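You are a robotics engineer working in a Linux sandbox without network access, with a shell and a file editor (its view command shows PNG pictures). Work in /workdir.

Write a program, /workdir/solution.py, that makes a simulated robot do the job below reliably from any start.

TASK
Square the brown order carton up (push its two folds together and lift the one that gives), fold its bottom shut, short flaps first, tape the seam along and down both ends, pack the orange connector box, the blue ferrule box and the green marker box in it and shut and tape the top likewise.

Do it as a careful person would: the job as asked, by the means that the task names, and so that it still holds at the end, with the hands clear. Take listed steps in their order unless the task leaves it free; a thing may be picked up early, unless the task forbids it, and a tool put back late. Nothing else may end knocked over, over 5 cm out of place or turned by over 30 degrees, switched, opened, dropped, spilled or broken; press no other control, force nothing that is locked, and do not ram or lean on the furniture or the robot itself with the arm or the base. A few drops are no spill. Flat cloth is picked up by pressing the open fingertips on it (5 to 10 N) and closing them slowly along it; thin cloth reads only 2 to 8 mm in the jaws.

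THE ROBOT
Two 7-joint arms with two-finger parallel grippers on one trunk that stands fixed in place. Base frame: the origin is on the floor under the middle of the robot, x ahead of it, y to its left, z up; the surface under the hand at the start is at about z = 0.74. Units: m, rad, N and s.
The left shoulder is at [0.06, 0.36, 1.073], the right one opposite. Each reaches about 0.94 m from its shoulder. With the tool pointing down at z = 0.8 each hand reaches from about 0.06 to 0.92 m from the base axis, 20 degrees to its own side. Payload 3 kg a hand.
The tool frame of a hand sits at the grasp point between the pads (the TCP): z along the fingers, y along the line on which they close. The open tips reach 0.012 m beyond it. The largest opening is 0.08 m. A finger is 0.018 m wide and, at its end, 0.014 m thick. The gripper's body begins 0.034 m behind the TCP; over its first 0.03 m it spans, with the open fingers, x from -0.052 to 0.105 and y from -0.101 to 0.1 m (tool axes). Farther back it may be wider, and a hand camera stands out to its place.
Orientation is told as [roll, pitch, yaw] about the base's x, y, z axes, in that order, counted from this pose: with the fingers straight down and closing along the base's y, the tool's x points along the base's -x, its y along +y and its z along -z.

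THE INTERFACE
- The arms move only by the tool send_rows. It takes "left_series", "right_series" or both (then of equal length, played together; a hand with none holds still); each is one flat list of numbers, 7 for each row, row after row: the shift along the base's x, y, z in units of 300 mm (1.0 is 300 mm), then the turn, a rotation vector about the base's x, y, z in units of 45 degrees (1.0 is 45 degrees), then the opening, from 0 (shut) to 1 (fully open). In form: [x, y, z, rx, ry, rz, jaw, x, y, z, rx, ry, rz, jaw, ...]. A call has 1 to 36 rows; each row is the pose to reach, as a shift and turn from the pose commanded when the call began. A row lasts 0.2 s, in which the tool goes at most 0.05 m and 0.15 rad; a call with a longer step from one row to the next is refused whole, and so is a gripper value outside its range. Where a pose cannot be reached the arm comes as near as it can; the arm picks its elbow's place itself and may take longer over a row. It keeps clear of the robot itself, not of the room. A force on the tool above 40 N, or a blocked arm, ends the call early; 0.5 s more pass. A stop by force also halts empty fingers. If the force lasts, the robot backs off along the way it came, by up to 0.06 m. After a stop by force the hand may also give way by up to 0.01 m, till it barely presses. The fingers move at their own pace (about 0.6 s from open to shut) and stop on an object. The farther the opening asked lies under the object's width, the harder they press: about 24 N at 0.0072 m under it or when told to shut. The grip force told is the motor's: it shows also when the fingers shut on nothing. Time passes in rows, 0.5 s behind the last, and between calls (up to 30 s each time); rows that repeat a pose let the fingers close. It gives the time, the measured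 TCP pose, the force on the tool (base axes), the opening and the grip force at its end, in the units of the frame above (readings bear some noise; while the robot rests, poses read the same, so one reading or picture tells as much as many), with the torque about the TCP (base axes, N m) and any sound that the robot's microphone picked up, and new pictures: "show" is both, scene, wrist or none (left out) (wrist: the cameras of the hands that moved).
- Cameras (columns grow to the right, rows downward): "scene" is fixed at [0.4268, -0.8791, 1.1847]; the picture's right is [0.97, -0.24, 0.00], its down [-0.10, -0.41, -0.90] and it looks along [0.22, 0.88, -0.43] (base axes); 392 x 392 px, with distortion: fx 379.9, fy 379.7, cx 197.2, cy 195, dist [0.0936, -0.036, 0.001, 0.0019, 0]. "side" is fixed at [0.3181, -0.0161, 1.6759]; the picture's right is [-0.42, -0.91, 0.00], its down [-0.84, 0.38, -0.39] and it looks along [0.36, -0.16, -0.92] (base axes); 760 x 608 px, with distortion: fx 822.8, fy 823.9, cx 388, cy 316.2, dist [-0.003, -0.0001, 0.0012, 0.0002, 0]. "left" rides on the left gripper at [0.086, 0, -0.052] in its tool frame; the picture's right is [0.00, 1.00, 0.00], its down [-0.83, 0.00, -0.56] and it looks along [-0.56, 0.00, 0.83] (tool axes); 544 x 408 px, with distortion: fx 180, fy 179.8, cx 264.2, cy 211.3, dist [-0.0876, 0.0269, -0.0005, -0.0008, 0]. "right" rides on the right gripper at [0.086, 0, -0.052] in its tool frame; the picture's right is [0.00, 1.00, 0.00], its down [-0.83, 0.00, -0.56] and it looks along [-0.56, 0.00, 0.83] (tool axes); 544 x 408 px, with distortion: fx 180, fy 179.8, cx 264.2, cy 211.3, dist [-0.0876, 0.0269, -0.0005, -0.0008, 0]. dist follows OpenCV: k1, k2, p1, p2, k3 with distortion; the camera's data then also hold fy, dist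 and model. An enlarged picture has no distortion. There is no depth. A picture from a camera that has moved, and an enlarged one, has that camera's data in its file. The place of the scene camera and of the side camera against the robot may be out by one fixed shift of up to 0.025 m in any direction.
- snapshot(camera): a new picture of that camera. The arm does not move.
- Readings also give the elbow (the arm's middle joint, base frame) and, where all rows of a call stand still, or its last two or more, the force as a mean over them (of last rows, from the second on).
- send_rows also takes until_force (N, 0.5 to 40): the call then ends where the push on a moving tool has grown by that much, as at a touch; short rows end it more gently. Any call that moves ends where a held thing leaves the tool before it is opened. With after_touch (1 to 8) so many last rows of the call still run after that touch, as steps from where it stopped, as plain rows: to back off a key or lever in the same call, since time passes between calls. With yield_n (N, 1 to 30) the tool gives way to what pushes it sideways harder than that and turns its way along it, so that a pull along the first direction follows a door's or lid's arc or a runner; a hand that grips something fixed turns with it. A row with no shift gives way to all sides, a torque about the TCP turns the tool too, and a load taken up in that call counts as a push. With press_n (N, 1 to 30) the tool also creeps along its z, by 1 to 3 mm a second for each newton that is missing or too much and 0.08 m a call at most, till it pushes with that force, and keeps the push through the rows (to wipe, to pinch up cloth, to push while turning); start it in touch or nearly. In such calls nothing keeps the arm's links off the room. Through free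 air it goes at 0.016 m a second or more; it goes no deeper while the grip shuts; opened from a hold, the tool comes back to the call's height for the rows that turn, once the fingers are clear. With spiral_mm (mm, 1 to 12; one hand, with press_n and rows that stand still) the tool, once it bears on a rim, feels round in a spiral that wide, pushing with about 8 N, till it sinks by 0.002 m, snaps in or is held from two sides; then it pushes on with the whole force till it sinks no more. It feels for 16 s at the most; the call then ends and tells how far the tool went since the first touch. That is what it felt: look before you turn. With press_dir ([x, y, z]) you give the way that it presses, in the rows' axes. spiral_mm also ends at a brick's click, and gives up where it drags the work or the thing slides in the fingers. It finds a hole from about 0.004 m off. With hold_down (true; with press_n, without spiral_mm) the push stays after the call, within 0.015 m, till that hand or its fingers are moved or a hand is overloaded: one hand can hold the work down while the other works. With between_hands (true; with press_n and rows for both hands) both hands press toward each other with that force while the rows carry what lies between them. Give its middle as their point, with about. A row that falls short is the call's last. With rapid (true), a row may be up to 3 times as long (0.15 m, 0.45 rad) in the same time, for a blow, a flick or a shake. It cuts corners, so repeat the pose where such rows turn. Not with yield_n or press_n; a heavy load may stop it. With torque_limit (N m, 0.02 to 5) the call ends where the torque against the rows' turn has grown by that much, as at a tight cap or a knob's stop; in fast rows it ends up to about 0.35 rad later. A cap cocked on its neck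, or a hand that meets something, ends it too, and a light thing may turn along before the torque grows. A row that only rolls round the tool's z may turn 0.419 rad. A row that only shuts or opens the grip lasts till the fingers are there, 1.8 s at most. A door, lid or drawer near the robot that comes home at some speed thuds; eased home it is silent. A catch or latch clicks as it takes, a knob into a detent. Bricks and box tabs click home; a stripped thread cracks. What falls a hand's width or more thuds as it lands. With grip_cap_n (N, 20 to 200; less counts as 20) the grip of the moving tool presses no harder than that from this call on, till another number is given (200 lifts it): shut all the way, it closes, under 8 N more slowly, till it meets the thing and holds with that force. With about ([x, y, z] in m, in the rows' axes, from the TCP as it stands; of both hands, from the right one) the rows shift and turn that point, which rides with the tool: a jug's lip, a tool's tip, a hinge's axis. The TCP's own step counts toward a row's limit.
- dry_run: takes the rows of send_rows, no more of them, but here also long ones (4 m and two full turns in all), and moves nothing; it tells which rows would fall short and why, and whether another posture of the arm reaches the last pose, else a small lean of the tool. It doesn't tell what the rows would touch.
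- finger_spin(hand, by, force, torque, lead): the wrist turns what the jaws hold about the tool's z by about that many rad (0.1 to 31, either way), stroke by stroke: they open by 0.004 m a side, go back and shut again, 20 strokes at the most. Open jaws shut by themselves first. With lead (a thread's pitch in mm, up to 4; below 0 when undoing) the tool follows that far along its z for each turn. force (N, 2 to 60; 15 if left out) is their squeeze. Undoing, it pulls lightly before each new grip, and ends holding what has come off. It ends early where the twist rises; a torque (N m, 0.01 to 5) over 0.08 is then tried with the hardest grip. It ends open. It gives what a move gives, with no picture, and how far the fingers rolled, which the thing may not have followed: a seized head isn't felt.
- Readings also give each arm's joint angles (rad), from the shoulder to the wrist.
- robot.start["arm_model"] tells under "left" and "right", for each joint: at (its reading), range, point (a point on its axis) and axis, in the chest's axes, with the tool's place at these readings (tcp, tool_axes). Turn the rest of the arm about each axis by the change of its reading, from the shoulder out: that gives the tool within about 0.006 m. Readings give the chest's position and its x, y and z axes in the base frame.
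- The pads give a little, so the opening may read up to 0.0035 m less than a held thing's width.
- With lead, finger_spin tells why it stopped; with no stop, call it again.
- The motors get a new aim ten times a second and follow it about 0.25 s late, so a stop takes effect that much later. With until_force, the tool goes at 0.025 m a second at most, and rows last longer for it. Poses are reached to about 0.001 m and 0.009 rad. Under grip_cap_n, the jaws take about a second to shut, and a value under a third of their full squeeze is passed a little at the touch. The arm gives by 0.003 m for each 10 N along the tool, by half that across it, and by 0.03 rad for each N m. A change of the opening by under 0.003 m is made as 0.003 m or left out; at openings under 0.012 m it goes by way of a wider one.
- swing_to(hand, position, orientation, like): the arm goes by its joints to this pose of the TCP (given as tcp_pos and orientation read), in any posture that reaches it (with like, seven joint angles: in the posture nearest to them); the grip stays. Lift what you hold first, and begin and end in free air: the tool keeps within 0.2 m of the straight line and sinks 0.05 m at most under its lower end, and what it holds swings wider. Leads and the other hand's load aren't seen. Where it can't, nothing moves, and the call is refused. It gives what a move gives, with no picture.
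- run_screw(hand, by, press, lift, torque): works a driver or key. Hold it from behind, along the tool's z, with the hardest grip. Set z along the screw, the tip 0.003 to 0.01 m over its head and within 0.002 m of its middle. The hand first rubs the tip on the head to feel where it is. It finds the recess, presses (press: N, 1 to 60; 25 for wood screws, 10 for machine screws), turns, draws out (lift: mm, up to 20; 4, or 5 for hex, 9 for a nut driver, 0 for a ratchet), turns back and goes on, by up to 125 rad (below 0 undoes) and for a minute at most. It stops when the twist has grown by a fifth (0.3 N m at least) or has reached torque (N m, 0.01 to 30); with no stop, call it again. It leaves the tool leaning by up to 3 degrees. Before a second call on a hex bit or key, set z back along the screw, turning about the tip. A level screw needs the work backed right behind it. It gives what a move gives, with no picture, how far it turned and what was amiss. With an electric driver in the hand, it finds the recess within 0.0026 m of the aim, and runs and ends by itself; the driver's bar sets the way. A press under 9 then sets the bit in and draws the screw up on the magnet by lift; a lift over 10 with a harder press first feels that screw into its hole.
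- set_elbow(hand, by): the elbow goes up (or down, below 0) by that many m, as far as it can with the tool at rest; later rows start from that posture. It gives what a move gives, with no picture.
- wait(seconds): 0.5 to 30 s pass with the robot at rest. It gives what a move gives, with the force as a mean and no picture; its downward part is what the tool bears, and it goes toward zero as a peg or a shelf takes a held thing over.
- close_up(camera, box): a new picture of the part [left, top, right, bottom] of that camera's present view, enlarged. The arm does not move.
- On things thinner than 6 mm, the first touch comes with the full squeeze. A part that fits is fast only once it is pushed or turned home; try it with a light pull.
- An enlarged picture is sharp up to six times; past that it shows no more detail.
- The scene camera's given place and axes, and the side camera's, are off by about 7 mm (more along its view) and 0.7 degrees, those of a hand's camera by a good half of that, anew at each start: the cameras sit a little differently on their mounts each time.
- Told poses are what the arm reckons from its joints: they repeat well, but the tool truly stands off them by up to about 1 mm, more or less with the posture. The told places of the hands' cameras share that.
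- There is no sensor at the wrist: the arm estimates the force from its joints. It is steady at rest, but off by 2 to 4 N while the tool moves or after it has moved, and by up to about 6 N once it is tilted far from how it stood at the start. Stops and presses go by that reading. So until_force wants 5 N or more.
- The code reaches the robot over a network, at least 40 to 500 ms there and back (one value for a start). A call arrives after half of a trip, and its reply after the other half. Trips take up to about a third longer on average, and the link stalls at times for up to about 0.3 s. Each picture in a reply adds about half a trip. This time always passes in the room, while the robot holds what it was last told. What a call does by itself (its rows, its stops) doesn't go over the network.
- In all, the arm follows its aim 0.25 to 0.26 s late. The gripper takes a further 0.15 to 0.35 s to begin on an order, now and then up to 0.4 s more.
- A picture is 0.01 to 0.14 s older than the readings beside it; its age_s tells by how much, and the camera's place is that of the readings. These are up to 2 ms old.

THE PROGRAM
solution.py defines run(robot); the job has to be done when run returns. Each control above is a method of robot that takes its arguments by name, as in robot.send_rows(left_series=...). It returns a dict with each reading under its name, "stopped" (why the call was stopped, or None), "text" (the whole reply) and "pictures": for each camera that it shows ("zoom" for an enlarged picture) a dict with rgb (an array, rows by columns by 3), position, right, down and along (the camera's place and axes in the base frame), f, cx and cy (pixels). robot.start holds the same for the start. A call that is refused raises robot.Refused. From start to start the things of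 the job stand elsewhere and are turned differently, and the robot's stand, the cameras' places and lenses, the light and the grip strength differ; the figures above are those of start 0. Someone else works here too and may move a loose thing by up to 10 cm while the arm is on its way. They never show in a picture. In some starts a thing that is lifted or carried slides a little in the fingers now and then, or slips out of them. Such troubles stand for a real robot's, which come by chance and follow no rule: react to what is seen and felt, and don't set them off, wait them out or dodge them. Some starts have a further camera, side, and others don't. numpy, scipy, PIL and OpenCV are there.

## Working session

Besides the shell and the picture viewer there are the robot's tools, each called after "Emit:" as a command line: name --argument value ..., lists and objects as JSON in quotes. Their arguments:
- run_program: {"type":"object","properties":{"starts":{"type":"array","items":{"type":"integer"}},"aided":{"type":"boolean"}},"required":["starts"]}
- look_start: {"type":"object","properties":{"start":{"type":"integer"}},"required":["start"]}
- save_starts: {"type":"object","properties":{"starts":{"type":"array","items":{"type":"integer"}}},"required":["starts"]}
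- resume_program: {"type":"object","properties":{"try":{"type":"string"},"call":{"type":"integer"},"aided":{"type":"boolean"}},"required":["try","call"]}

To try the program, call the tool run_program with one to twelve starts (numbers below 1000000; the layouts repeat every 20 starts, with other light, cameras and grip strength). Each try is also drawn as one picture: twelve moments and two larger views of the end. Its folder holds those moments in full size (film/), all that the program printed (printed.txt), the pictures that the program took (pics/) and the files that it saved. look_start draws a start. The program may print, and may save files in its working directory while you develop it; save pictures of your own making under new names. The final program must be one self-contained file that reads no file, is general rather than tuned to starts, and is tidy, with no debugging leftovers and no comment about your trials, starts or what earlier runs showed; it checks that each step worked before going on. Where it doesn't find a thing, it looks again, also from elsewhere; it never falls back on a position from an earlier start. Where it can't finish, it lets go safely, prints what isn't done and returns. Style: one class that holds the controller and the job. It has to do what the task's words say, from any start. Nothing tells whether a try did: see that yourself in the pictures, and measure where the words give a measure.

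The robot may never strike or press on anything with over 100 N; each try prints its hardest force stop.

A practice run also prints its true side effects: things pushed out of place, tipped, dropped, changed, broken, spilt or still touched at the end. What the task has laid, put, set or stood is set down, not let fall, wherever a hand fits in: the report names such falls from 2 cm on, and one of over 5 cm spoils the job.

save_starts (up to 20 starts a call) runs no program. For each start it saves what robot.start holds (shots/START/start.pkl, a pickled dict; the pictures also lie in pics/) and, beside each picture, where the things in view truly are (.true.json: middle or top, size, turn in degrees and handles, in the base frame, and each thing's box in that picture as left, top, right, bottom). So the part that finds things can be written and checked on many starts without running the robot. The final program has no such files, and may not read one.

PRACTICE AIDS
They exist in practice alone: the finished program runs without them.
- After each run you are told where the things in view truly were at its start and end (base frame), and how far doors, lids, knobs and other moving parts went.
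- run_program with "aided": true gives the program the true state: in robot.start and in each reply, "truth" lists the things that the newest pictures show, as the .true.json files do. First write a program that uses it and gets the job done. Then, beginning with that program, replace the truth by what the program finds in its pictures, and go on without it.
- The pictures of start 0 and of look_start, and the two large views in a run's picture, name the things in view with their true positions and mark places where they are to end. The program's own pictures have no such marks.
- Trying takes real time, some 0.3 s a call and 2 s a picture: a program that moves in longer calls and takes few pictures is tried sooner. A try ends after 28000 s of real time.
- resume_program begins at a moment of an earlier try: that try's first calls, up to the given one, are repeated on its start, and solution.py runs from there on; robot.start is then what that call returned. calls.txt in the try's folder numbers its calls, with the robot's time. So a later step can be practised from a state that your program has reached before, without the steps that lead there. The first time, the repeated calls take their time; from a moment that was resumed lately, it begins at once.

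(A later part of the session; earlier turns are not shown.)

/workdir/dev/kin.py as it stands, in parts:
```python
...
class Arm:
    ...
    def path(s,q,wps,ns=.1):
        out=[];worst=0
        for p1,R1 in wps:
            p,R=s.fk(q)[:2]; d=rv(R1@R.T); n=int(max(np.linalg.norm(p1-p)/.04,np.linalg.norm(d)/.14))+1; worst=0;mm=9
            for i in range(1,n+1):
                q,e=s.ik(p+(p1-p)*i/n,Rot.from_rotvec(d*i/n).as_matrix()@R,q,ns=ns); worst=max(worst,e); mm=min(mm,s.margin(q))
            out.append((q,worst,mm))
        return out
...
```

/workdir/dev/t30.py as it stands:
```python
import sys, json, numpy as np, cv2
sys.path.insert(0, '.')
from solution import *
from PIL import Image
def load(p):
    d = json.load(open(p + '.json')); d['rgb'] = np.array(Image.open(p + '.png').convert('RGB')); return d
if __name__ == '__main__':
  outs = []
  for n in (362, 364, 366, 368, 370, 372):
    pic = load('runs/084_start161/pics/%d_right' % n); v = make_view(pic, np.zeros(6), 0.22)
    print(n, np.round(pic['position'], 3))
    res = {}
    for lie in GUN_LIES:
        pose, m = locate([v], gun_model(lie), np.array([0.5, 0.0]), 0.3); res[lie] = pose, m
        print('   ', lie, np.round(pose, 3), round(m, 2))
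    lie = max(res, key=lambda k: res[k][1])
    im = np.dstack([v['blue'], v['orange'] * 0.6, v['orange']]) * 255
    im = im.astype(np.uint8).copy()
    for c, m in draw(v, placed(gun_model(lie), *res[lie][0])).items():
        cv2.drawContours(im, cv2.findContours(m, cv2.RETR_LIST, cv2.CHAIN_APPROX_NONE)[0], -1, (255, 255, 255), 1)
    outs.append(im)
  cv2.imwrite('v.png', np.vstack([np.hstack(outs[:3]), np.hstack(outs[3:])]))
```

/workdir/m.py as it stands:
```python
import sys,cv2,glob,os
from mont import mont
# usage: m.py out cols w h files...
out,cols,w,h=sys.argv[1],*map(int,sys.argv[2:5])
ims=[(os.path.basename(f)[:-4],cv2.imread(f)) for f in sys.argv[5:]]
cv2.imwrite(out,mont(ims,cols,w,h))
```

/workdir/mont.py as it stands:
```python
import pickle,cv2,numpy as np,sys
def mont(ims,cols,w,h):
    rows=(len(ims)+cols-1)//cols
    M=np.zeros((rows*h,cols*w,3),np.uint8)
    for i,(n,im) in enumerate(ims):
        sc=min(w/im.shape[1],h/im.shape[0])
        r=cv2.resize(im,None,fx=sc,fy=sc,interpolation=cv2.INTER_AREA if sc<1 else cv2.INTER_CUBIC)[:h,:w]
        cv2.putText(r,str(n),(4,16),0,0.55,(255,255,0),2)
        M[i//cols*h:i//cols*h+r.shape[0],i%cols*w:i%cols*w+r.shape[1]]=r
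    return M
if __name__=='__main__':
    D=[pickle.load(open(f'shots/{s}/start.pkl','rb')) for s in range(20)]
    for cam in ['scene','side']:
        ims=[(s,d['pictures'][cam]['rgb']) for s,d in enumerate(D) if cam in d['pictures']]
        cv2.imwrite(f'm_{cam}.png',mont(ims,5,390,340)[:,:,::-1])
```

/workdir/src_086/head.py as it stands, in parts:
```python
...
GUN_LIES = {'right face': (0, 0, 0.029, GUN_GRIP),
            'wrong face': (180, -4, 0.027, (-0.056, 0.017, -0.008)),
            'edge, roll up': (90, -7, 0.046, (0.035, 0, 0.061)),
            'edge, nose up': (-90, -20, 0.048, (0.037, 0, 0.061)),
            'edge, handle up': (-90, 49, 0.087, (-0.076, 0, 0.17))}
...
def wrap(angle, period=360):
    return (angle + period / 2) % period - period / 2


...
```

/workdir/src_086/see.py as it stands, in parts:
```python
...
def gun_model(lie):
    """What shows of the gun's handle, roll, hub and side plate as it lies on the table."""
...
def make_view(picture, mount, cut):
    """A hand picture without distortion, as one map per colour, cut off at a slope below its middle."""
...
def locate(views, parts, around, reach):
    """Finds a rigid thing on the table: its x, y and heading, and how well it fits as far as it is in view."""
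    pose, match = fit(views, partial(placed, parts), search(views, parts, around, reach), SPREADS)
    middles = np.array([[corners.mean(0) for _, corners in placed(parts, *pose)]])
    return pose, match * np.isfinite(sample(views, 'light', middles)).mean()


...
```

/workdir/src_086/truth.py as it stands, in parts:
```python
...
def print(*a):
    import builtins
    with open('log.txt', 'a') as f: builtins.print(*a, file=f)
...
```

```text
truly, at the end (base frame, m): brown order carton middle [0.483, 0.201, 0.792], turned 14.0 degrees; brown order carton left top flap middle [0.436, 0.105, 0.839], turned to 89.8 degrees (shut 90.0, open 0.0); brown order carton front top flap middle [0.493, 0.161, 0.843], turned to 90.1 degrees (shut 90.0, open 0.0); brown order carton back top flap middle [0.518, 0.083, 0.843], turned to 90.0 degrees (shut 90.0, open 0.0); brown order carton left wall middle [0.397, 0.094, 0.792], turned to 88.2 degrees (shut 90.0, open 0.0); brown order carton back wall middle [0.528, 0.043, 0.792], turned to 91.8 degrees (shut 90.0, open 0.0); brown order carton right top flap middle [0.575, 0.138, 0.839], turned to 89.8 degrees (shut 90.0, open 0.0); brown order carton left bottom flap middle [0.436, 0.105, 0.745], turned to 89.7 degrees (shut 90.0, open 0.0); brown order carton front bottom flap middle [0.493, 0.161, 0.742], turned to 90.0 degrees (shut 90.0, open 0.0); brown order carton back bottom flap middle [0.518, 0.083, 0.742], turned to 90.0 degrees (shut 90.0, open 0.0); brown order carton right wall middle [0.614, 0.149, 0.792], turned to 88.2 degrees (shut 90.0, open 0.0); carton leaflet middle [0.724, -0.206, 0.873], turned -90.0 degrees
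truly, parts that move: brown order carton back top flap turns from 90 (shut) to 0 (open) degrees: 0 at the start, -44.1 to 90.3 on the way, 90 at the end; brown order carton front top flap turns from 90 (shut) to 0 (open) degrees: 0 at the start, -43.5 to 90.3 on the way, 90.1 at the end; brown order carton left top flap turns from 90 (shut) to 0 (open) degrees: 0 at the start, -43.6 to 102.5 on the way, 89.8 at the end; brown order carton back wall turns from 90 (shut) to 0 (open) degrees: 178 at the start, 88.9 to 178 on the way, 91.8 at the end; brown order carton left wall turns from 90 (shut) to 0 (open) degrees: 2 at the start, 2 to 91.1 on the way, 88.2 at the end; brown order carton back bottom flap turns from 90 (shut) to 0 (open) degrees: 0 at the start, -0.5 to 90.3 on the way, 90 at the end; brown order carton front bottom flap turns from 90 (shut) to 0 (open) degrees: 0 at the start, -0.6 to 90.3 on the way, 90 at the end; brown order carton left bottom flap turns from 90 (shut) to 0 (open) degrees: 0 at the start, 0 to 166.2 on the way, 89.7 at the end
The carton is packed and taped.

start 178: the program ran to its end; ended at 794 s after 288 calls; force stops 0; side effects: none; picture: runs/086_start178/film.png
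truly, at the start (base frame, m): brown order carton middle [0.549, -0.192, 0.742], turned -91.0 degrees; orange connector box middle [0.489, 0.146, 0.76], turned 115.0 degrees; brown order carton inside top [0.504, -0.191, 0.823], turned -91.0 degrees; blue ferrule box middle [0.344, 0.098, 0.758], turned -116.0 degrees; green marker box middle [0.592, 0.098, 0.756], turned -107.0 degrees; brown order carton back wall middle [0.546, -0.352, 0.751], turned to 178.0 degrees (shut 90.0, open 0.0); brown order carton back top flap middle [0.637, -0.354, 0.751], turned to 0.0 degrees (shut 90.0, open 0.0); brown order carton back bottom flap middle [0.454, -0.35, 0.751], turned to 0.0 degrees (shut 90.0, open 0.0); brown order carton right bottom flap middle [0.457, -0.38, 0.745], turned to -0.0 degrees (shut 90.0, open 0.0); brown order carton front top flap middle [0.64, -0.194, 0.742], turned to 0.0 degrees (shut 90.0, open 0.0); brown order carton left wall middle [0.55, -0.162, 0.748], turned to 2.0 degrees (shut 90.0, open 0.0); brown order carton front bottom flap middle [0.458, -0.19, 0.742], turned to 0.0 degrees (shut 90.0, open 0.0); brown order carton left top flap middle [0.637, -0.164, 0.748], turned to 0.0 degrees (shut 90.0, open 0.0); blue tape gun middle [0.535, -0.606, 0.769], turned 18.0 degrees; brown order carton left bottom flap middle [0.462, -0.16, 0.748], turned to 0.0 degrees (shut 90.0, open 0.0); carton leaflet middle [0.851, -0.245, 0.873], turned -109.0 degrees
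truly, at the end (base frame, m): brown order carton middle [0.481, 0.201, 0.792], turned 14.0 degrees; orange connector box middle [0.503, 0.115, 0.763], turned -76.0 degrees; brown order carton inside top [0.5, 0.121, 0.748], turned 14.0 degrees; blue ferrule box middle [0.57, 0.134, 0.765], turned 104.0 degrees; green marker box middle [0.427, 0.098, 0.763], turned 104.0 degrees; brown order carton left top flap middle [0.434, 0.106, 0.839], turned to 89.9 degrees (shut 90.0, open 0.0); brown order carton front top flap middle [0.491, 0.161, 0.843], turned to 90.2 degrees (shut 90.0, open 0.0); brown order carton back top flap middle [0.517, 0.083, 0.843], turned to 90.2 degrees (shut 90.0, open 0.0); brown order carton left wall middle [0.395, 0.095, 0.792], turned to 87.6 degrees (shut 90.0, open 0.0); brown order carton back wall middle [0.526, 0.043, 0.792], turned to 92.4 degrees (shut 90.0, open 0.0); brown order carton left bottom flap middle [0.434, 0.106, 0.745], turned to 89.7 degrees (shut 90.0, open 0.0); brown order carton front bottom flap middle [0.491, 0.161, 0.742], turned to 90.0 degrees (shut 90.0, open 0.0); brown order carton back bottom flap middle [0.517, 0.083, 0.742], turned to 90.0 degrees (shut 90.0, open 0.0); brown order carton right wall middle [0.612, 0.149, 0.792], turned to 87.6 degrees (shut 90.0, open 0.0)
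truly, parts that move: brown order carton back wall turns from 90 (shut) to 0 (open) degrees: 178 at the start, 90.3 to 178 on the way, 92.4 at the end; brown order carton back top flap turns from 90 (shut) to 0 (open) degrees: 0 at the start, -45 to 90.3 on the way, 90.2 at the end; brown order carton back bottom flap turns from 90 (shut) to 0 (open) degrees: 0 at the start, -0.5 to 90.4 on the way, 90 at the end; brown order carton right bottom flap turns from 90 (shut) to 0 (open) degrees: -0 at the start, -0 to 164.3 on the way, 89.7 at the end; brown order carton front top flap turns from 90 (shut) to 0 (open) degrees: 0 at the start, -44.4 to 90.3 on the way, 90.2 at the end; brown order carton left wall turns from 90 (shut) to 0 (open) degrees: 2 at the start, 2 to 89.7 on the way, 87.6 at the end; brown order carton front bottom flap turns from 90 (shut) to 0 (open) degrees: 0 at the start, -0.9 to 90.4 on the way, 90 at the end; brown order carton left top flap turns from 90 (shut) to 0 (open) degrees: 0 at the start, -43.3 to 104.7 on the way, 89.9 at the end
The carton is packed and taped.

start 179: the program ran to its end; ended at 696 s after 288 calls; force stops 0; side effects: none; picture: runs/086_start179/film.png
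truly, at the start (base frame, m): brown order carton middle [0.417, 0.032, 0.742], turned -10.0 degrees; orange connector box middle [0.404, 0.239, 0.76], turned 95.0 degrees; brown order carton inside top [0.409, -0.012, 0.823], turned -10.0 degrees; blue ferrule box middle [0.719, 0.178, 0.758], turned -4.0 degrees; green marker box middle [0.567, 0.216, 0.756], turned 36.0 degrees; blue tape gun middle [0.507, -0.33, 0.769], turned 30.0 degrees; carton leaflet middle [0.871, -0.183, 0.873], turned -104.0 degrees; brown order carton right bottom flap middle [0.589, -0.086, 0.745], turned to -0.0 degrees (shut 90.0, open 0.0); brown order carton back bottom flap middle [0.559, -0.085, 0.751], turned to 0.0 degrees (shut 90.0, open 0.0); brown order carton back wall middle [0.574, 0.005, 0.751], turned to 178.0 degrees (shut 90.0, open 0.0); brown order carton front top flap middle [0.432, 0.122, 0.742], turned to 0.0 degrees (shut 90.0, open 0.0); brown order carton back top flap middle [0.59, 0.095, 0.751], turned to 0.0 degrees (shut 90.0, open 0.0); brown order carton left top flap middle [0.402, 0.124, 0.748], turned to 0.0 degrees (shut 90.0, open 0.0); brown order carton right top flap middle [0.619, 0.086, 0.745], turned to -0.0 degrees (shut 90.0, open 0.0); brown order carton front bottom flap middle [0.401, -0.058, 0.742], turned to 0.0 degrees (shut 90.0, open 0.0); brown order carton left bottom flap middle [0.372, -0.049, 0.748], turned to 0.0 degrees (shut 90.0, open 0.0)
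truly, at the end (base frame, m): brown order carton middle [0.482, 0.2, 0.792], turned 14.0 degrees; orange connector box middle [0.504, 0.114, 0.765], turned -76.0 degrees; brown order carton inside top [0.502, 0.121, 0.748], turned 14.0 degrees; blue ferrule box middle [0.57, 0.134, 0.765], turned 106.0 degrees; green marker box middle [0.432, 0.097, 0.763], turned -73.0 degrees; brown order carton left top flap middle [0.436, 0.106, 0.839], turned to 89.9 degrees (shut 90.0, open 0.0); brown order carton front top flap middle [0.492, 0.161, 0.843], turned to 90.1 degrees (shut 90.0, open 0.0); brown order carton back top flap middle [0.519, 0.083, 0.843], turned to 90.1 degrees (shut 90.0, open 0.0); brown order carton left wall middle [0.397, 0.094, 0.792], turned to 87.6 degrees (shut 90.0, open 0.0); brown order carton back wall middle [0.529, 0.043, 0.792], turned to 92.4 degrees (shut 90.0, open 0.0); brown order carton left bottom flap middle [0.436, 0.106, 0.745], turned to 89.7 degrees (shut 90.0, open 0.0); brown order carton front bottom flap middle [0.492, 0.161, 0.742], turned to 90.0 degrees (shut 90.0, open 0.0); brown order carton back bottom flap middle [0.519, 0.083, 0.742], turned to 90.0 degrees (shut 90.0, open 0.0); blue tape gun middle [0.512, -0.327, 0.769], turned 30.0 degrees
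truly, parts that move: brown order carton right bottom flap turns from 90 (shut) to 0 (open) degrees: -0 at the start, -0.1 to 165.9 on the way, 89.7 at the end; brown order carton back bottom flap turns from 90 (shut) to 0 (open) degrees: 0 at the start, -0.5 to 90.3 on the way, 90 at the end; brown order carton back wall turns from 90 (shut) to 0 (open) degrees: 178 at the start, 90 to 178 on the way, 92.4 at the end; brown order carton front top flap turns from 90 (shut) to 0 (open) degrees: 0 at the start, -44.6 to 90.3 on the way, 90.1 at the end; brown order carton back top flap turns from 90 (shut) to 0 (open) degrees: 0 at the start, -44.3 to 90.3 on the way, 90.1 at the end; brown order carton left top flap turns from 90 (shut) to 0 (open) degrees: 0 at the start, -43.2 to 104.8 on the way, 89.9 at the end; brown order carton right top flap turns from 90 (shut) to 0 (open) degrees: -0 at the start, -43 to 102 on the way, 89.9 at the end; brown order carton front bottom flap turns from 90 (shut) to 0 (open) degrees: 0 at the start, -0.6 to 90.3 on the way, 90 at the end
The carton is packed and taped.

start 180: the program ran to its end; ended at 757 s after 289 calls; force stops 0; side effects: none; picture: runs/086_start180/film.png
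truly, at the start (base frame, m): brown order carton middle [0.609, -0.174, 0.742], turned -64.0 degrees; orange connector box middle [0.516, 0.024, 0.76], turned -54.0 degrees; brown order carton inside top [0.569, -0.194, 0.823], turned -64.0 degrees; blue ferrule box middle [0.559, 0.158, 0.758], turned -9.0 degrees; green marker box middle [0.681, 0.165, 0.756], turned 85.0 degrees; brown order carton back bottom flap middle [0.598, -0.358, 0.751], turned to 0.0 degrees (shut 90.0, open 0.0); brown order carton front bottom flap middle [0.527, -0.215, 0.742], turned to 0.0 degrees (shut 90.0, open 0.0); brown order carton left bottom flap middle [0.517, -0.186, 0.748], turned to 0.0 degrees (shut 90.0, open 0.0); brown order carton right bottom flap middle [0.615, -0.384, 0.745], turned to -0.0 degrees (shut 90.0, open 0.0); brown order carton back wall middle [0.68, -0.318, 0.751], turned to 178.0 degrees (shut 90.0, open 0.0); brown order carton left wall middle [0.595, -0.147, 0.748], turned to 2.0 degrees (shut 90.0, open 0.0); brown order carton right wall middle [0.693, -0.345, 0.745], turned to 2.0 degrees (shut 90.0, open 0.0); blue tape gun middle [0.522, -0.615, 0.769], turned 23.0 degrees; brown order carton back top flap middle [0.762, -0.277, 0.751], turned to 0.0 degrees (shut 90.0, open 0.0); brown order carton left top flap middle [0.674, -0.109, 0.748], turned to 0.0 degrees (shut 90.0, open 0.0); brown order carton front top flap middle [0.691, -0.134, 0.742], turned to 0.0 degrees (shut 90.0, open 0.0)
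truly, at the end (base frame, m): brown order carton middle [0.48, 0.2, 0.792], turned 14.0 degrees; orange connector box middle [0.502, 0.117, 0.763], turned 104.0 degrees; brown order carton inside top [0.5, 0.121, 0.748], turned 14.0 degrees; blue ferrule box middle [0.57, 0.136, 0.765], turned 104.0 degrees; green marker box middle [0.433, 0.1, 0.763], turned -78.0 degrees; brown order carton left top flap middle [0.434, 0.106, 0.839], turned to 89.8 degrees (shut 90.0, open 0.0); brown order carton front top flap middle [0.49, 0.16, 0.843], turned to 90.1 degrees (shut 90.0, open 0.0); brown order carton back top flap middle [0.516, 0.082, 0.843], turned to 90.1 degrees (shut 90.0, open 0.0); brown order carton left wall middle [0.395, 0.094, 0.792], turned to 87.6 degrees (shut 90.0, open 0.0); brown order carton back wall middle [0.526, 0.043, 0.792], turned to 92.4 degrees (shut 90.0, open 0.0); brown order carton left bottom flap middle [0.434, 0.106, 0.745], turned to 89.7 degrees (shut 90.0, open 0.0); brown order carton front bottom flap middle [0.49, 0.16, 0.742], turned to 90.0 degrees (shut 90.0, open 0.0); brown order carton back bottom flap middle [0.516, 0.082, 0.742], turned to 90.0 degrees (shut 90.0, open 0.0)
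truly, parts that move: brown order carton back bottom flap turns from 90 (shut) to 0 (open) degrees: 0 at the start, -0.3 to 90.3 on the way, 90 at the end; brown order carton front bottom flap turns from 90 (shut) to 0 (open) degrees: 0 at the start, -0.4 to 90.3 on the way, 90 at the end; brown order carton left bottom flap turns from 90 (shut) to 0 (open) degrees: 0 at the start, 0 to 164.6 on the way, 89.7 at the end; brown order carton right bottom flap turns from 90 (shut) to 0 (open) degrees: -0 at the start, -0 to 167 on the way, 89.7 at the end; brown order carton back wall turns from 90 (shut) to 0 (open) degrees: 178 at the start, 90 to 178 on the way, 92.4 at the end; brown order carton left wall turns from 90 (shut) to 0 (open) degrees: 2 at the start, 2 to 90 on the way, 87.6 at the end; brown order carton right wall turns from 90 (shut) to 0 (open) degrees: 2 at the start, 2 to 90 on the way, 87.6 at the end; brown order carton back top flap turns from 90 (shut) to 0 (open) degrees: 0 at the start, -44.3 to 90.3 on the way, 90.1 at the end
The carton is packed and taped.

start 181: the program ran to its end; ended at 761 s after 311 calls; force stops 1, the hardest at 40 N; side effects: none; picture: runs/086_start181/film.png
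truly, at the start (base frame, m): brown order carton middle [0.449, -0.208, 0.742], turned -78.0 degrees; orange connector box middle [0.398, -0.019, 0.76], turned -126.0 degrees; brown order carton inside top [0.406, -0.218, 0.823], turned -78.0 degrees; blue ferrule box middle [0.451, 0.182, 0.758], turned -149.0 degrees; green marker box middle [0.678, 0.03, 0.756], turned 113.0 degrees; brown order carton back top flap middle [0.573, -0.344, 0.751], turned to 0.0 degrees (shut 90.0, open 0.0); brown order carton right top flap middle [0.576, -0.374, 0.745], turned to -0.0 degrees (shut 90.0, open 0.0); brown order carton back wall middle [0.484, -0.364, 0.751], turned to 178.0 degrees (shut 90.0, open 0.0); brown order carton right wall middle [0.491, -0.394, 0.745], turned to 2.0 degrees (shut 90.0, open 0.0); blue tape gun middle [0.521, -0.609, 0.769], turned 32.0 degrees; brown order carton right bottom flap middle [0.405, -0.412, 0.745], turned to -0.0 degrees (shut 90.0, open 0.0); brown order carton back bottom flap middle [0.395, -0.384, 0.751], turned to 0.0 degrees (shut 90.0, open 0.0); carton leaflet middle [0.806, -0.382, 0.873], turned -87.0 degrees; brown order carton front top flap middle [0.539, -0.188, 0.742], turned to 0.0 degrees (shut 90.0, open 0.0); brown order carton left wall middle [0.443, -0.178, 0.748], turned to 2.0 degrees (shut 90.0, open 0.0); brown order carton left top flap middle [0.528, -0.16, 0.748], turned to 0.0 degrees (shut 90.0, open 0.0)
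truly, at the end (base frame, m): brown order carton middle [0.482, 0.201, 0.792], turned 14.0 degrees; orange connector box middle [0.504, 0.114, 0.763], turned 105.0 degrees; brown order carton inside top [0.502, 0.122, 0.748], turned 14.0 degrees; blue ferrule box middle [0.572, 0.135, 0.765], turned 104.0 degrees; green marker box middle [0.433, 0.097, 0.763], turned -73.0 degrees; brown order carton left top flap middle [0.436, 0.106, 0.839], turned to 89.8 degrees (shut 90.0, open 0.0); brown order carton front top flap middle [0.492, 0.161, 0.843], turned to 90.1 degrees (shut 90.0, open 0.0); brown order carton back top flap middle [0.518, 0.083, 0.843], turned to 90.1 degrees (shut 90.0, open 0.0); brown order carton left wall middle [0.397, 0.095, 0.792], turned to 87.6 degrees (shut 90.0, open 0.0); brown order carton back wall middle [0.528, 0.044, 0.792], turned to 92.4 degrees (shut 90.0, open 0.0); brown order carton left bottom flap middle [0.436, 0.106, 0.745], turned to 89.7 degrees (shut 90.0, open 0.0); brown order carton front bottom flap middle [0.492, 0.161, 0.742], turned to 90.0 degrees (shut 90.0, open 0.0); brown order carton back bottom flap middle [0.518, 0.083, 0.742], turned to 90.0 degrees (shut 90.0, open 0.0)
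truly, parts that move: brown order carton back top flap turns from 90 (shut) to 0 (open) degrees: 0 at the start, -44.1 to 90.3 on the way, 90.1 at the end; brown order carton right top flap turns from 90 (shut) to 0 (open) degrees: -0 at the start, -43.5 to 104.4 on the way, 89.8 at the end; brown order carton back wall turns from 90 (shut) to 0 (open) degrees: 178 at the start, 90.4 to 178 on the way, 92.4 at the end; brown order carton right wall turns from 90 (shut) to 0 (open) degrees: 2 at the start, 2 to 89.6 on the way, 87.6 at the end; brown order carton right bottom flap turns from 90 (shut) to 0 (open) degrees: -0 at the start, -0 to 164.7 on the way, 89.7 at the end; brown order carton back bottom flap turns from 90 (shut) to 0 (open) degrees: 0 at the start, -0.5 to 90.3 on the way, 90 at the end; brown order carton front top flap turns from 90 (shut) to 0 (open) degrees: 0 at the start, -44 to 90.3 on the way, 90.1 at the end; brown order carton left wall turns from 90 (shut) to 0 (open) degrees: 2 at the start, 2 to 89.6 on the way, 87.6 at the end
The carton is packed and taped.

start 182: the program ran to its end; ended at 715 s after 281 calls; force stops 0; side effects: none; picture: runs/086_start182/film.png
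truly, at the start (base frame, m): brown order carton middle [0.401, -0.098, 0.742], turned -76.0 degrees; orange connector box middle [0.33, 0.131, 0.76], turned 107.0 degrees; brown order carton inside top [0.358, -0.108, 0.823], turned -76.0 degrees; blue ferrule box middle [0.473, 0.15, 0.758], turned -56.0 degrees; green marker box middle [0.671, 0.145, 0.756], turned -22.0 degrees; carton leaflet middle [0.756, -0.129, 0.873], turned -90.0 degrees; brown order carton back top flap middle [0.528, -0.231, 0.751], turned to 0.0 degrees (shut 90.0, open 0.0); brown order carton right top flap middle [0.531, -0.262, 0.745], turned to -0.0 degrees (shut 90.0, open 0.0); brown order carton back wall middle [0.439, -0.253, 0.751], turned to 178.0 degrees (shut 90.0, open 0.0); brown order carton right wall middle [0.447, -0.283, 0.745], turned to 2.0 degrees (shut 90.0, open 0.0); brown order carton front top flap middle [0.49, -0.076, 0.742], turned to 0.0 degrees (shut 90.0, open 0.0); brown order carton left top flap middle [0.479, -0.048, 0.748], turned to 0.0 degrees (shut 90.0, open 0.0); blue tape gun middle [0.545, -0.531, 0.769], turned 33.0 degrees; brown order carton back bottom flap middle [0.351, -0.275, 0.751], turned to 0.0 degrees (shut 90.0, open 0.0); brown order carton right bottom flap middle [0.362, -0.303, 0.745], turned to -0.0 degrees (shut 90.0, open 0.0); brown order carton left wall middle [0.394, -0.069, 0.748], turned to 2.0 degrees (shut 90.0, open 0.0)
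truly, at the end (base frame, m): brown order carton middle [0.484, 0.2, 0.792], turned 14.0 degrees; orange connector box middle [0.506, 0.118, 0.763], turned -77.0 degrees; brown order carton inside top [0.504, 0.121, 0.748], turned 14.0 degrees; blue ferrule box middle [0.572, 0.137, 0.765], turned 105.0 degrees; green marker box middle [0.429, 0.1, 0.763], turned 103.0 degrees; brown order carton left top flap middle [0.437, 0.105, 0.839], turned to 89.8 degrees (shut 90.0, open 0.0); brown order carton front top flap middle [0.494, 0.16, 0.843], turned to 90.1 degrees (shut 90.0, open 0.0); brown order carton back top flap middle [0.52, 0.082, 0.843], turned to 90.1 degrees (shut 90.0, open 0.0); brown order carton left wall middle [0.398, 0.094, 0.792], turned to 87.8 degrees (shut 90.0, open 0.0); brown order carton back wall middle [0.53, 0.043, 0.792], turned to 92.2 degrees (shut 90.0, open 0.0); brown order carton left bottom flap middle [0.437, 0.105, 0.745], turned to 89.7 degrees (shut 90.0, open 0.0); brown order carton front bottom flap middle [0.494, 0.16, 0.742], turned to 90.0 degrees (shut 90.0, open 0.0); brown order carton back bottom flap middle [0.52, 0.082, 0.742], turned to 90.0 degrees (shut 90.0, open 0.0); carton leaflet middle [0.757, -0.129, 0.873], turned -91.0 degrees
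truly, parts that move: brown order carton back top flap turns from 90 (shut) to 0 (open) degrees: 0 at the start, -44.1 to 90.3 on the way, 90.1 at the end; brown order carton right top flap turns from 90 (shut) to 0 (open) degrees: -0 at the start, -42.2 to 102.7 on the way, 89.8 at the end; brown order carton back wall turns from 90 (shut) to 0 (open) degrees: 178 at the start, 90.3 to 178 on the way, 92.2 at the end; brown order carton right wall turns from 90 (shut) to 0 (open) degrees: 2 at the start, 2 to 89.7 on the way, 87.8 at the end; brown order carton front top flap turns from 90 (shut) to 0 (open) degrees: 0 at the start, -43.9 to 90.3 on the way, 90.1 at the end; brown order carton left top flap turns from 90 (shut) to 0 (open) degrees: 0 at the start, -42.3 to 103.7 on the way, 89.8 at the end; brown order carton back bottom flap turns from 90 (shut) to 0 (open) degrees: 0 at the start, 0 to 90.3 on the way, 90 at the end; brown order carton right bottom flap turns from 90 (shut) to 0 (open) degrees: -0 at the start, -0 to 165.1 on the way, 89.7 at the end
The carton is packed and taped.

start 183: the program ran to its end; ended at 810 s after 300 calls; force stops 0; side effects: none; picture: runs/086_start183/film.png
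truly, at the start (base frame, m): brown order carton middle [0.379, -0.024, 0.742], turned -72.0 degrees; orange connector box middle [0.366, 0.286, 0.76], turned -137.0 degrees; brown order carton inside top [0.336, -0.038, 0.823], turned -72.0 degrees; blue ferrule box middle [0.354, 0.166, 0.758], turned -137.0 degrees; green marker box middle [0.596, 0.235, 0.756], turned 120.0 degrees; brown order carton back top flap middle [0.514, -0.149, 0.751], turned to 0.0 degrees (shut 90.0, open 0.0); brown order carton right top flap middle [0.519, -0.179, 0.745], turned to -0.0 degrees (shut 90.0, open 0.0); carton leaflet middle [0.786, -0.177, 0.873], turned -101.0 degrees; brown order carton back wall middle [0.427, -0.177, 0.751], turned to 178.0 degrees (shut 90.0, open 0.0); brown order carton right wall middle [0.436, -0.205, 0.745], turned to 2.0 degrees (shut 90.0, open 0.0); blue tape gun middle [0.45, -0.421, 0.769], turned 5.0 degrees; brown order carton back bottom flap middle [0.34, -0.204, 0.751], turned to 0.0 degrees (shut 90.0, open 0.0); brown order carton right bottom flap middle [0.353, -0.232, 0.745], turned to -0.0 degrees (shut 90.0, open 0.0); brown order carton front top flap middle [0.466, 0.003, 0.742], turned to 0.0 degrees (shut 90.0, open 0.0); brown order carton left top flap middle [0.453, 0.031, 0.748], turned to 0.0 degrees (shut 90.0, open 0.0); brown order carton left wall middle [0.37, 0.005, 0.748], turned to 2.0 degrees (shut 90.0, open 0.0)
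truly, at the end (base frame, m): brown order carton middle [0.482, 0.2, 0.792], turned 14.0 degrees; orange connector box middle [0.504, 0.116, 0.765], turned -77.0 degrees; brown order carton inside top [0.501, 0.12, 0.748], turned 14.0 degrees; blue ferrule box middle [0.57, 0.134, 0.765], turned 105.0 degrees; green marker box middle [0.436, 0.099, 0.763], turned -77.0 degrees; brown order carton left top flap middle [0.435, 0.106, 0.839], turned to 89.8 degrees (shut 90.0, open 0.0); brown order carton front top flap middle [0.492, 0.16, 0.843], turned to 90.1 degrees (shut 90.0, open 0.0); brown order carton back top flap middle [0.518, 0.082, 0.843], turned to 90.1 degrees (shut 90.0, open 0.0); brown order carton left wall middle [0.396, 0.094, 0.792], turned to 87.6 degrees (shut 90.0, open 0.0); brown order carton back wall middle [0.527, 0.043, 0.792], turned to 92.4 degrees (shut 90.0, open 0.0); brown order carton left bottom flap middle [0.435, 0.106, 0.745], turned to 89.7 degrees (shut 90.0, open 0.0); brown order carton front bottom flap middle [0.492, 0.16, 0.742], turned to 90.0 degrees (shut 90.0, open 0.0); brown order carton back bottom flap middle [0.518, 0.082, 0.742], turned to 90.0 degrees (shut 90.0, open 0.0)
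truly, parts that move: brown order carton back top flap turns from 90 (shut) to 0 (open) degrees: 0 at the start, -44.3 to 90.3 on the way, 90.1 at the end; brown order carton right top flap turns from 90 (shut) to 0 (open) degrees: -0 at the start, -42.5 to 104 on the way, 89.8 at the end; brown order carton back wall turns from 90 (shut) to 0 (open) degrees: 178 at the start, 90.3 to 178 on the way, 92.4 at the end; brown order carton right wall turns from 90 (shut) to 0 (open) degrees: 2 at the start, 2 to 89.7 on the way, 87.6 at the end; brown order carton back bottom flap turns from 90 (shut) to 0 (open) degrees: 0 at the start, -0.2 to 90.3 on the way, 90 at the end; brown order carton right bottom flap turns from 90 (shut) to 0 (open) degrees: -0 at the start, -0 to 166.6 on the way, 89.7 at the end; brown order carton front top flap turns from 90 (shut) to 0 (open) degrees: 0 at the start, -44.4 to 90.3 on the way, 90.1 at the end; brown order carton left top flap turns from 90 (shut) to 0 (open) degrees: 0 at the start, -42.7 to 103.6 on the way, 89.8 at the end
The carton is packed and taped.
```

```bash
cd /workdir; cat > dev/allstrips.py <<'E'
import sys, glob, cv2, json, numpy as np
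rows = []
for d in sys.argv[1:]:
    fs = sorted(glob.glob(d + '/pics/*_right.png'), key=lambda p: int(p.split('/')[-1].split('_')[0])); row = []; held = 0
    for f in fs:
        j = json.load(open(f[:-3] + 'json')); x, y, z = j['position']
        if 0.24 < x < 0.31 and -0.09 < y < -0.01 and abs(j['along'][0] - 0.70) < 0.04 and int(f.split('/')[-1][:3]) > 60:
            im = cv2.resize(cv2.imread(f)[80:300, 280:500], (200, 200), interpolation=cv2.INTER_AREA)
            cv2.putText(im, d[-3:] + ':' + f.split('/')[-1][:3], (4, 14), 0, 0.45, (255, 255, 0), 1); row.append(im)
    print(d, len(row)); rows.append(row)
flat = [im for r in rows for im in r]
while len(flat) % 8: flat.append(flat[0] * 0)
cv2.imwrite('v.png', np.vstack([np.hstack(flat[i:i + 8]) for i in range(0, len(flat), 8)]))
E
python dev/allstrips.py runs/086_start1* | tr '\n' ' '; python m.py w.png 4 392 300 runs/086_start1*/film/11_*
```

```text
runs/086_start172 4 runs/086_start173 4 runs/086_start174 4 runs/086_start175 4 runs/086_start176 4 runs/086_start177 6 runs/086_start178 4 runs/086_start179 4 runs/086_start180 4 runs/086_start181 4 runs/086_start182 4 runs/086_start183 4 
```

View /workdir/v.png

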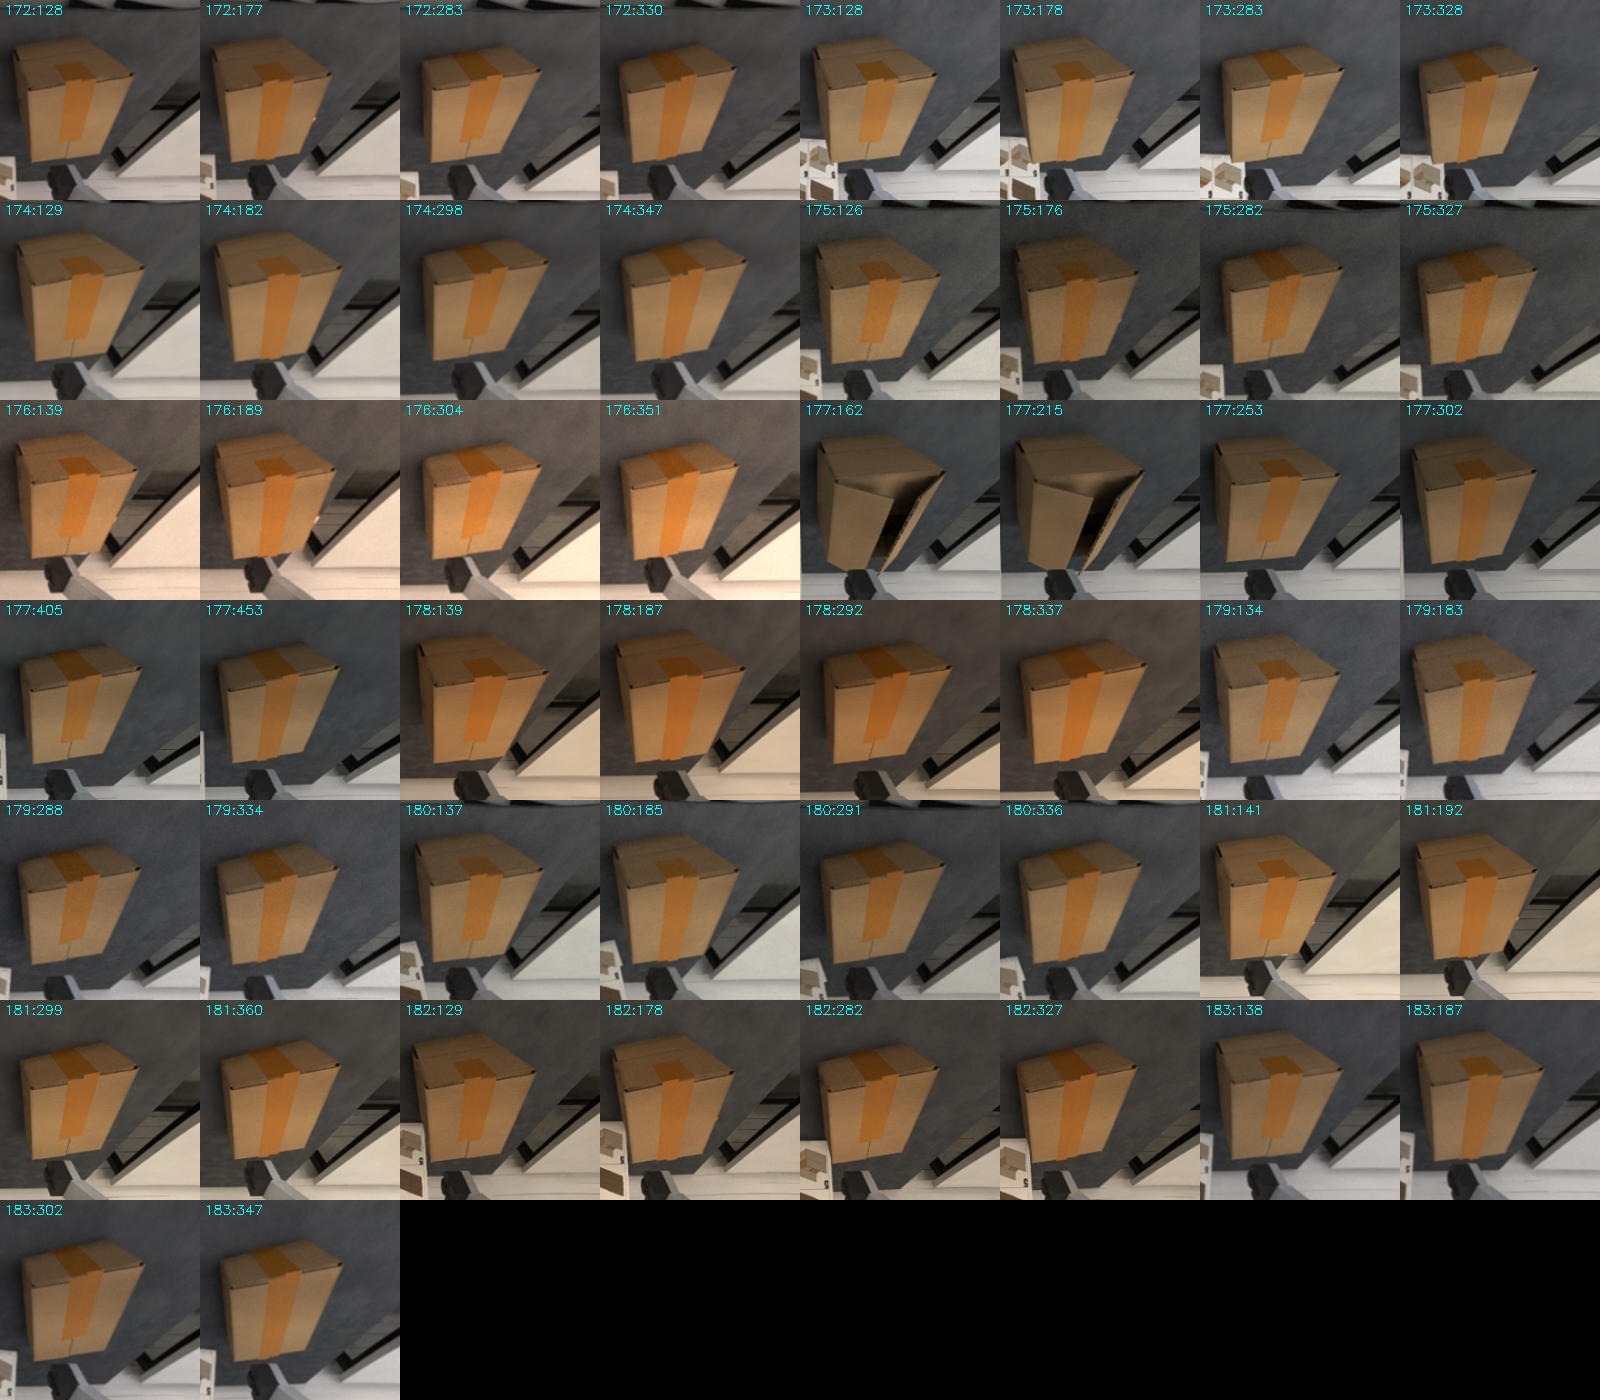

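```bash
cd /workdir; cat > dev/guns.py <<'E'
import sys, glob; sys.path.insert(0, 'dev')
from t30 import *
# every view of the right hand straight down over the gun: where the gun lay
for d in sys.argv[1:]:
    fs = sorted(glob.glob(d + '/pics/*_right.png'), key=lambda p: int(p.split('/')[-1].split('_')[0])); seq = []
    for f in fs[3:]:
        j = json.load(open(f[:-3] + 'json')); x, y, z = j['position']
        if abs(j['along'][2] + 0.826) < 0.02 and 0.96 < z < 1.15 and y < -0.1:
            v = make_view(load(f[:-4]), np.zeros(6), 0.22); c = np.array(j['position']) + np.array(j['along']) * 0.2
            r = {lie: locate([v], gun_model(lie), c, 0.25) for lie in GUN_LIES}; lie = max(r, key=lambda k: r[k][1]); p = r[lie][0]
            if r[lie][1] > 0.5 and (not seq or np.hypot(*(p - seq[-1][2])[:2]) > 0.025 or f == fs[-1]): seq.append((f.split('/')[-1][:3], lie, p))
            if r[lie][1] > 0.5: last = p, lie
    print(d[-3:], 'end-first %.0f mm %.0f deg %s |' % (np.hypot(*(last[0] - seq[0][2])[:2]) * 1000, wrap(last[0][2] - seq[0][2][2]), last[1]), ' '.join('%s:%s(%.2f,%.2f)' % (n, l[:9], *p[:2]) for n, l, p in seq))
E
python dev/guns.py runs/086_start1*; for s in 176 177 181; do grep -v -E "send_rows$|snapshot$|swing_to$" runs/086_start$s/calls.txt | head -5; done
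python - <<'E'
import glob, json, cv2, numpy as np
out=[]
for d in sorted(glob.glob('runs/086_start1*')):
    fs = sorted(glob.glob(d + '/pics/*_left.png'), key=lambda p: int(p.split('/')[-1].split('_')[0]))
    P=[json.load(open(f[:-3]+'json'))['position'] for f in fs]
    last=max(i for i,p in enumerate(P) if p[2]<0.9)
    im=cv2.resize(cv2.imread(fs[last+1])[110:290,60:300],(320,240),interpolation=cv2.INTER_CUBIC); cv2.putText(im,d[-3:],(4,16),0,0.5,(255,255,0),1); out.append(im)
cv2.imwrite('v.png',np.vstack([np.hstack(out[i:i+4]) for i in (0,4,8)]))
E
```

```text
172 end-first 3 mm -0 deg right face | 096:right fac(0.57,-0.50)
173 end-first 5 mm -0 deg right face | 096:right fac(0.50,-0.41)
174 end-first 15 mm 3 deg right face | 097:right fac(0.57,-0.56)
175 end-first 2 mm 0 deg right face | 094:right fac(0.53,-0.47)
176 end-first 4 mm -0 deg right face | 106:right fac(0.42,-0.62)
177 end-first 3 mm 0 deg right face | 097:right fac(0.46,-0.50) 110:right fac(0.54,-0.03) 138:right fac(0.44,-0.26) 151:right fac(0.46,-0.50)
178 end-first 6 mm -0 deg right face | 105:right fac(0.53,-0.60)
179 end-first 6 mm 0 deg right face | 102:right fac(0.51,-0.33)
180 end-first 3 mm -0 deg right face | 103:right fac(0.52,-0.62)
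181 end-first 2 mm 0 deg right face | 105:right fac(0.52,-0.61) 341:right fac(0.51,-0.53) 355:right fac(0.52,-0.61)
182 end-first 6 mm 1 deg right face | 097:right fac(0.55,-0.53)
183 end-first 3 mm 0 deg right face | 105:right fac(0.45,-0.42) 284:right fac(0.47,-0.40) 298:right fac(0.45,-0.42)
```

View /workdir/v.png

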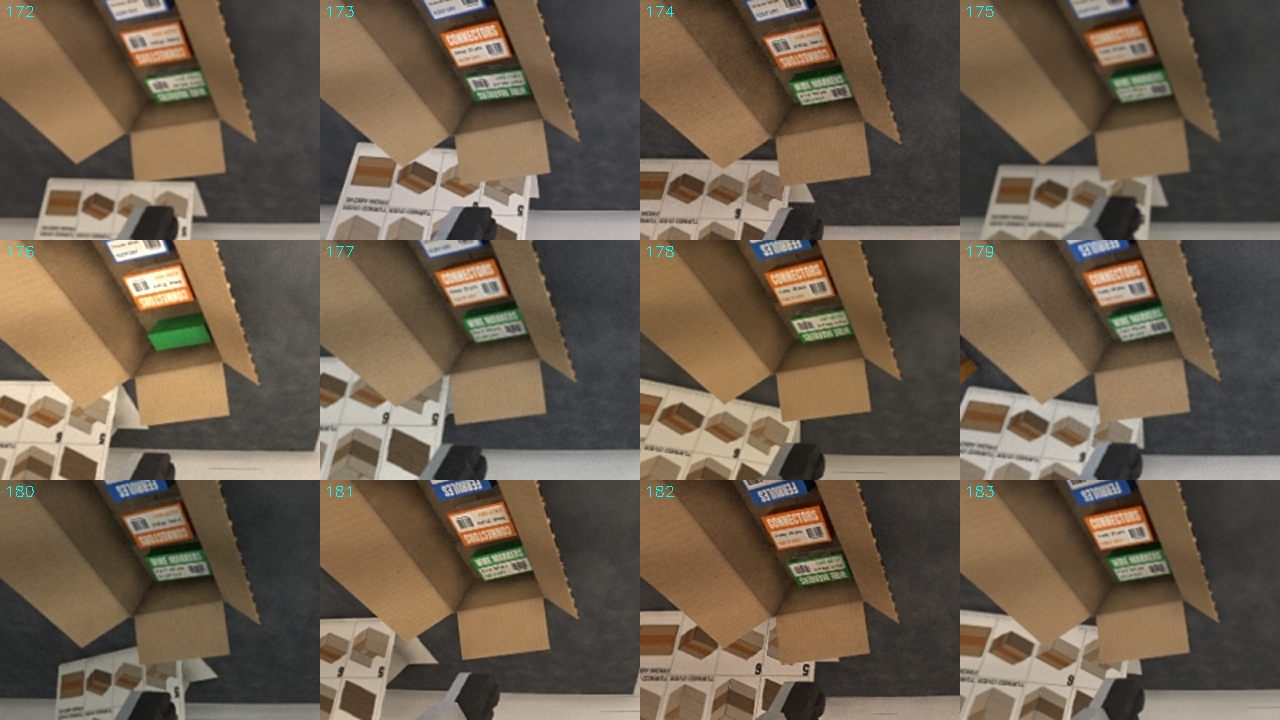

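```bash
cd /workdir; L() { ls runs/086_start$1/pics/*_$2.png | awk -F/ -v a=$3 -v b=$4 '{n=substr($NF,1,3)+0; if(n>=a&&n<=b)print}'; }; L 176 left 7 66 | xargs -n1 basename | tr '\n' ' '; echo; L 177 right 163 215 | xargs -n1 basename | tr '\n' ' '; echo;  L 181 right 318 345 | xargs -n1 basename | tr '\n' ' '; python m.py v.png 6 272 204 $(L 176 left 7 66 | head -12) $(L 177 right 163 215 | head -18) $(L 181 right 318 345 | head -6)
```

```text
009_left.png 013_left.png 018_left.png 020_left.png 024_left.png 029_left.png 033_left.png 038_left.png 042_left.png 049_left.png 054_left.png 
168_right.png 172_right.png 175_right.png 182_right.png 187_right.png 189_right.png 191_right.png 198_right.png 202_right.png 208_right.png 210_right.png 215_right.png 
320_right.png 322_right.png 325_right.png 341_right.png 343_right.png 345_right.png 
```

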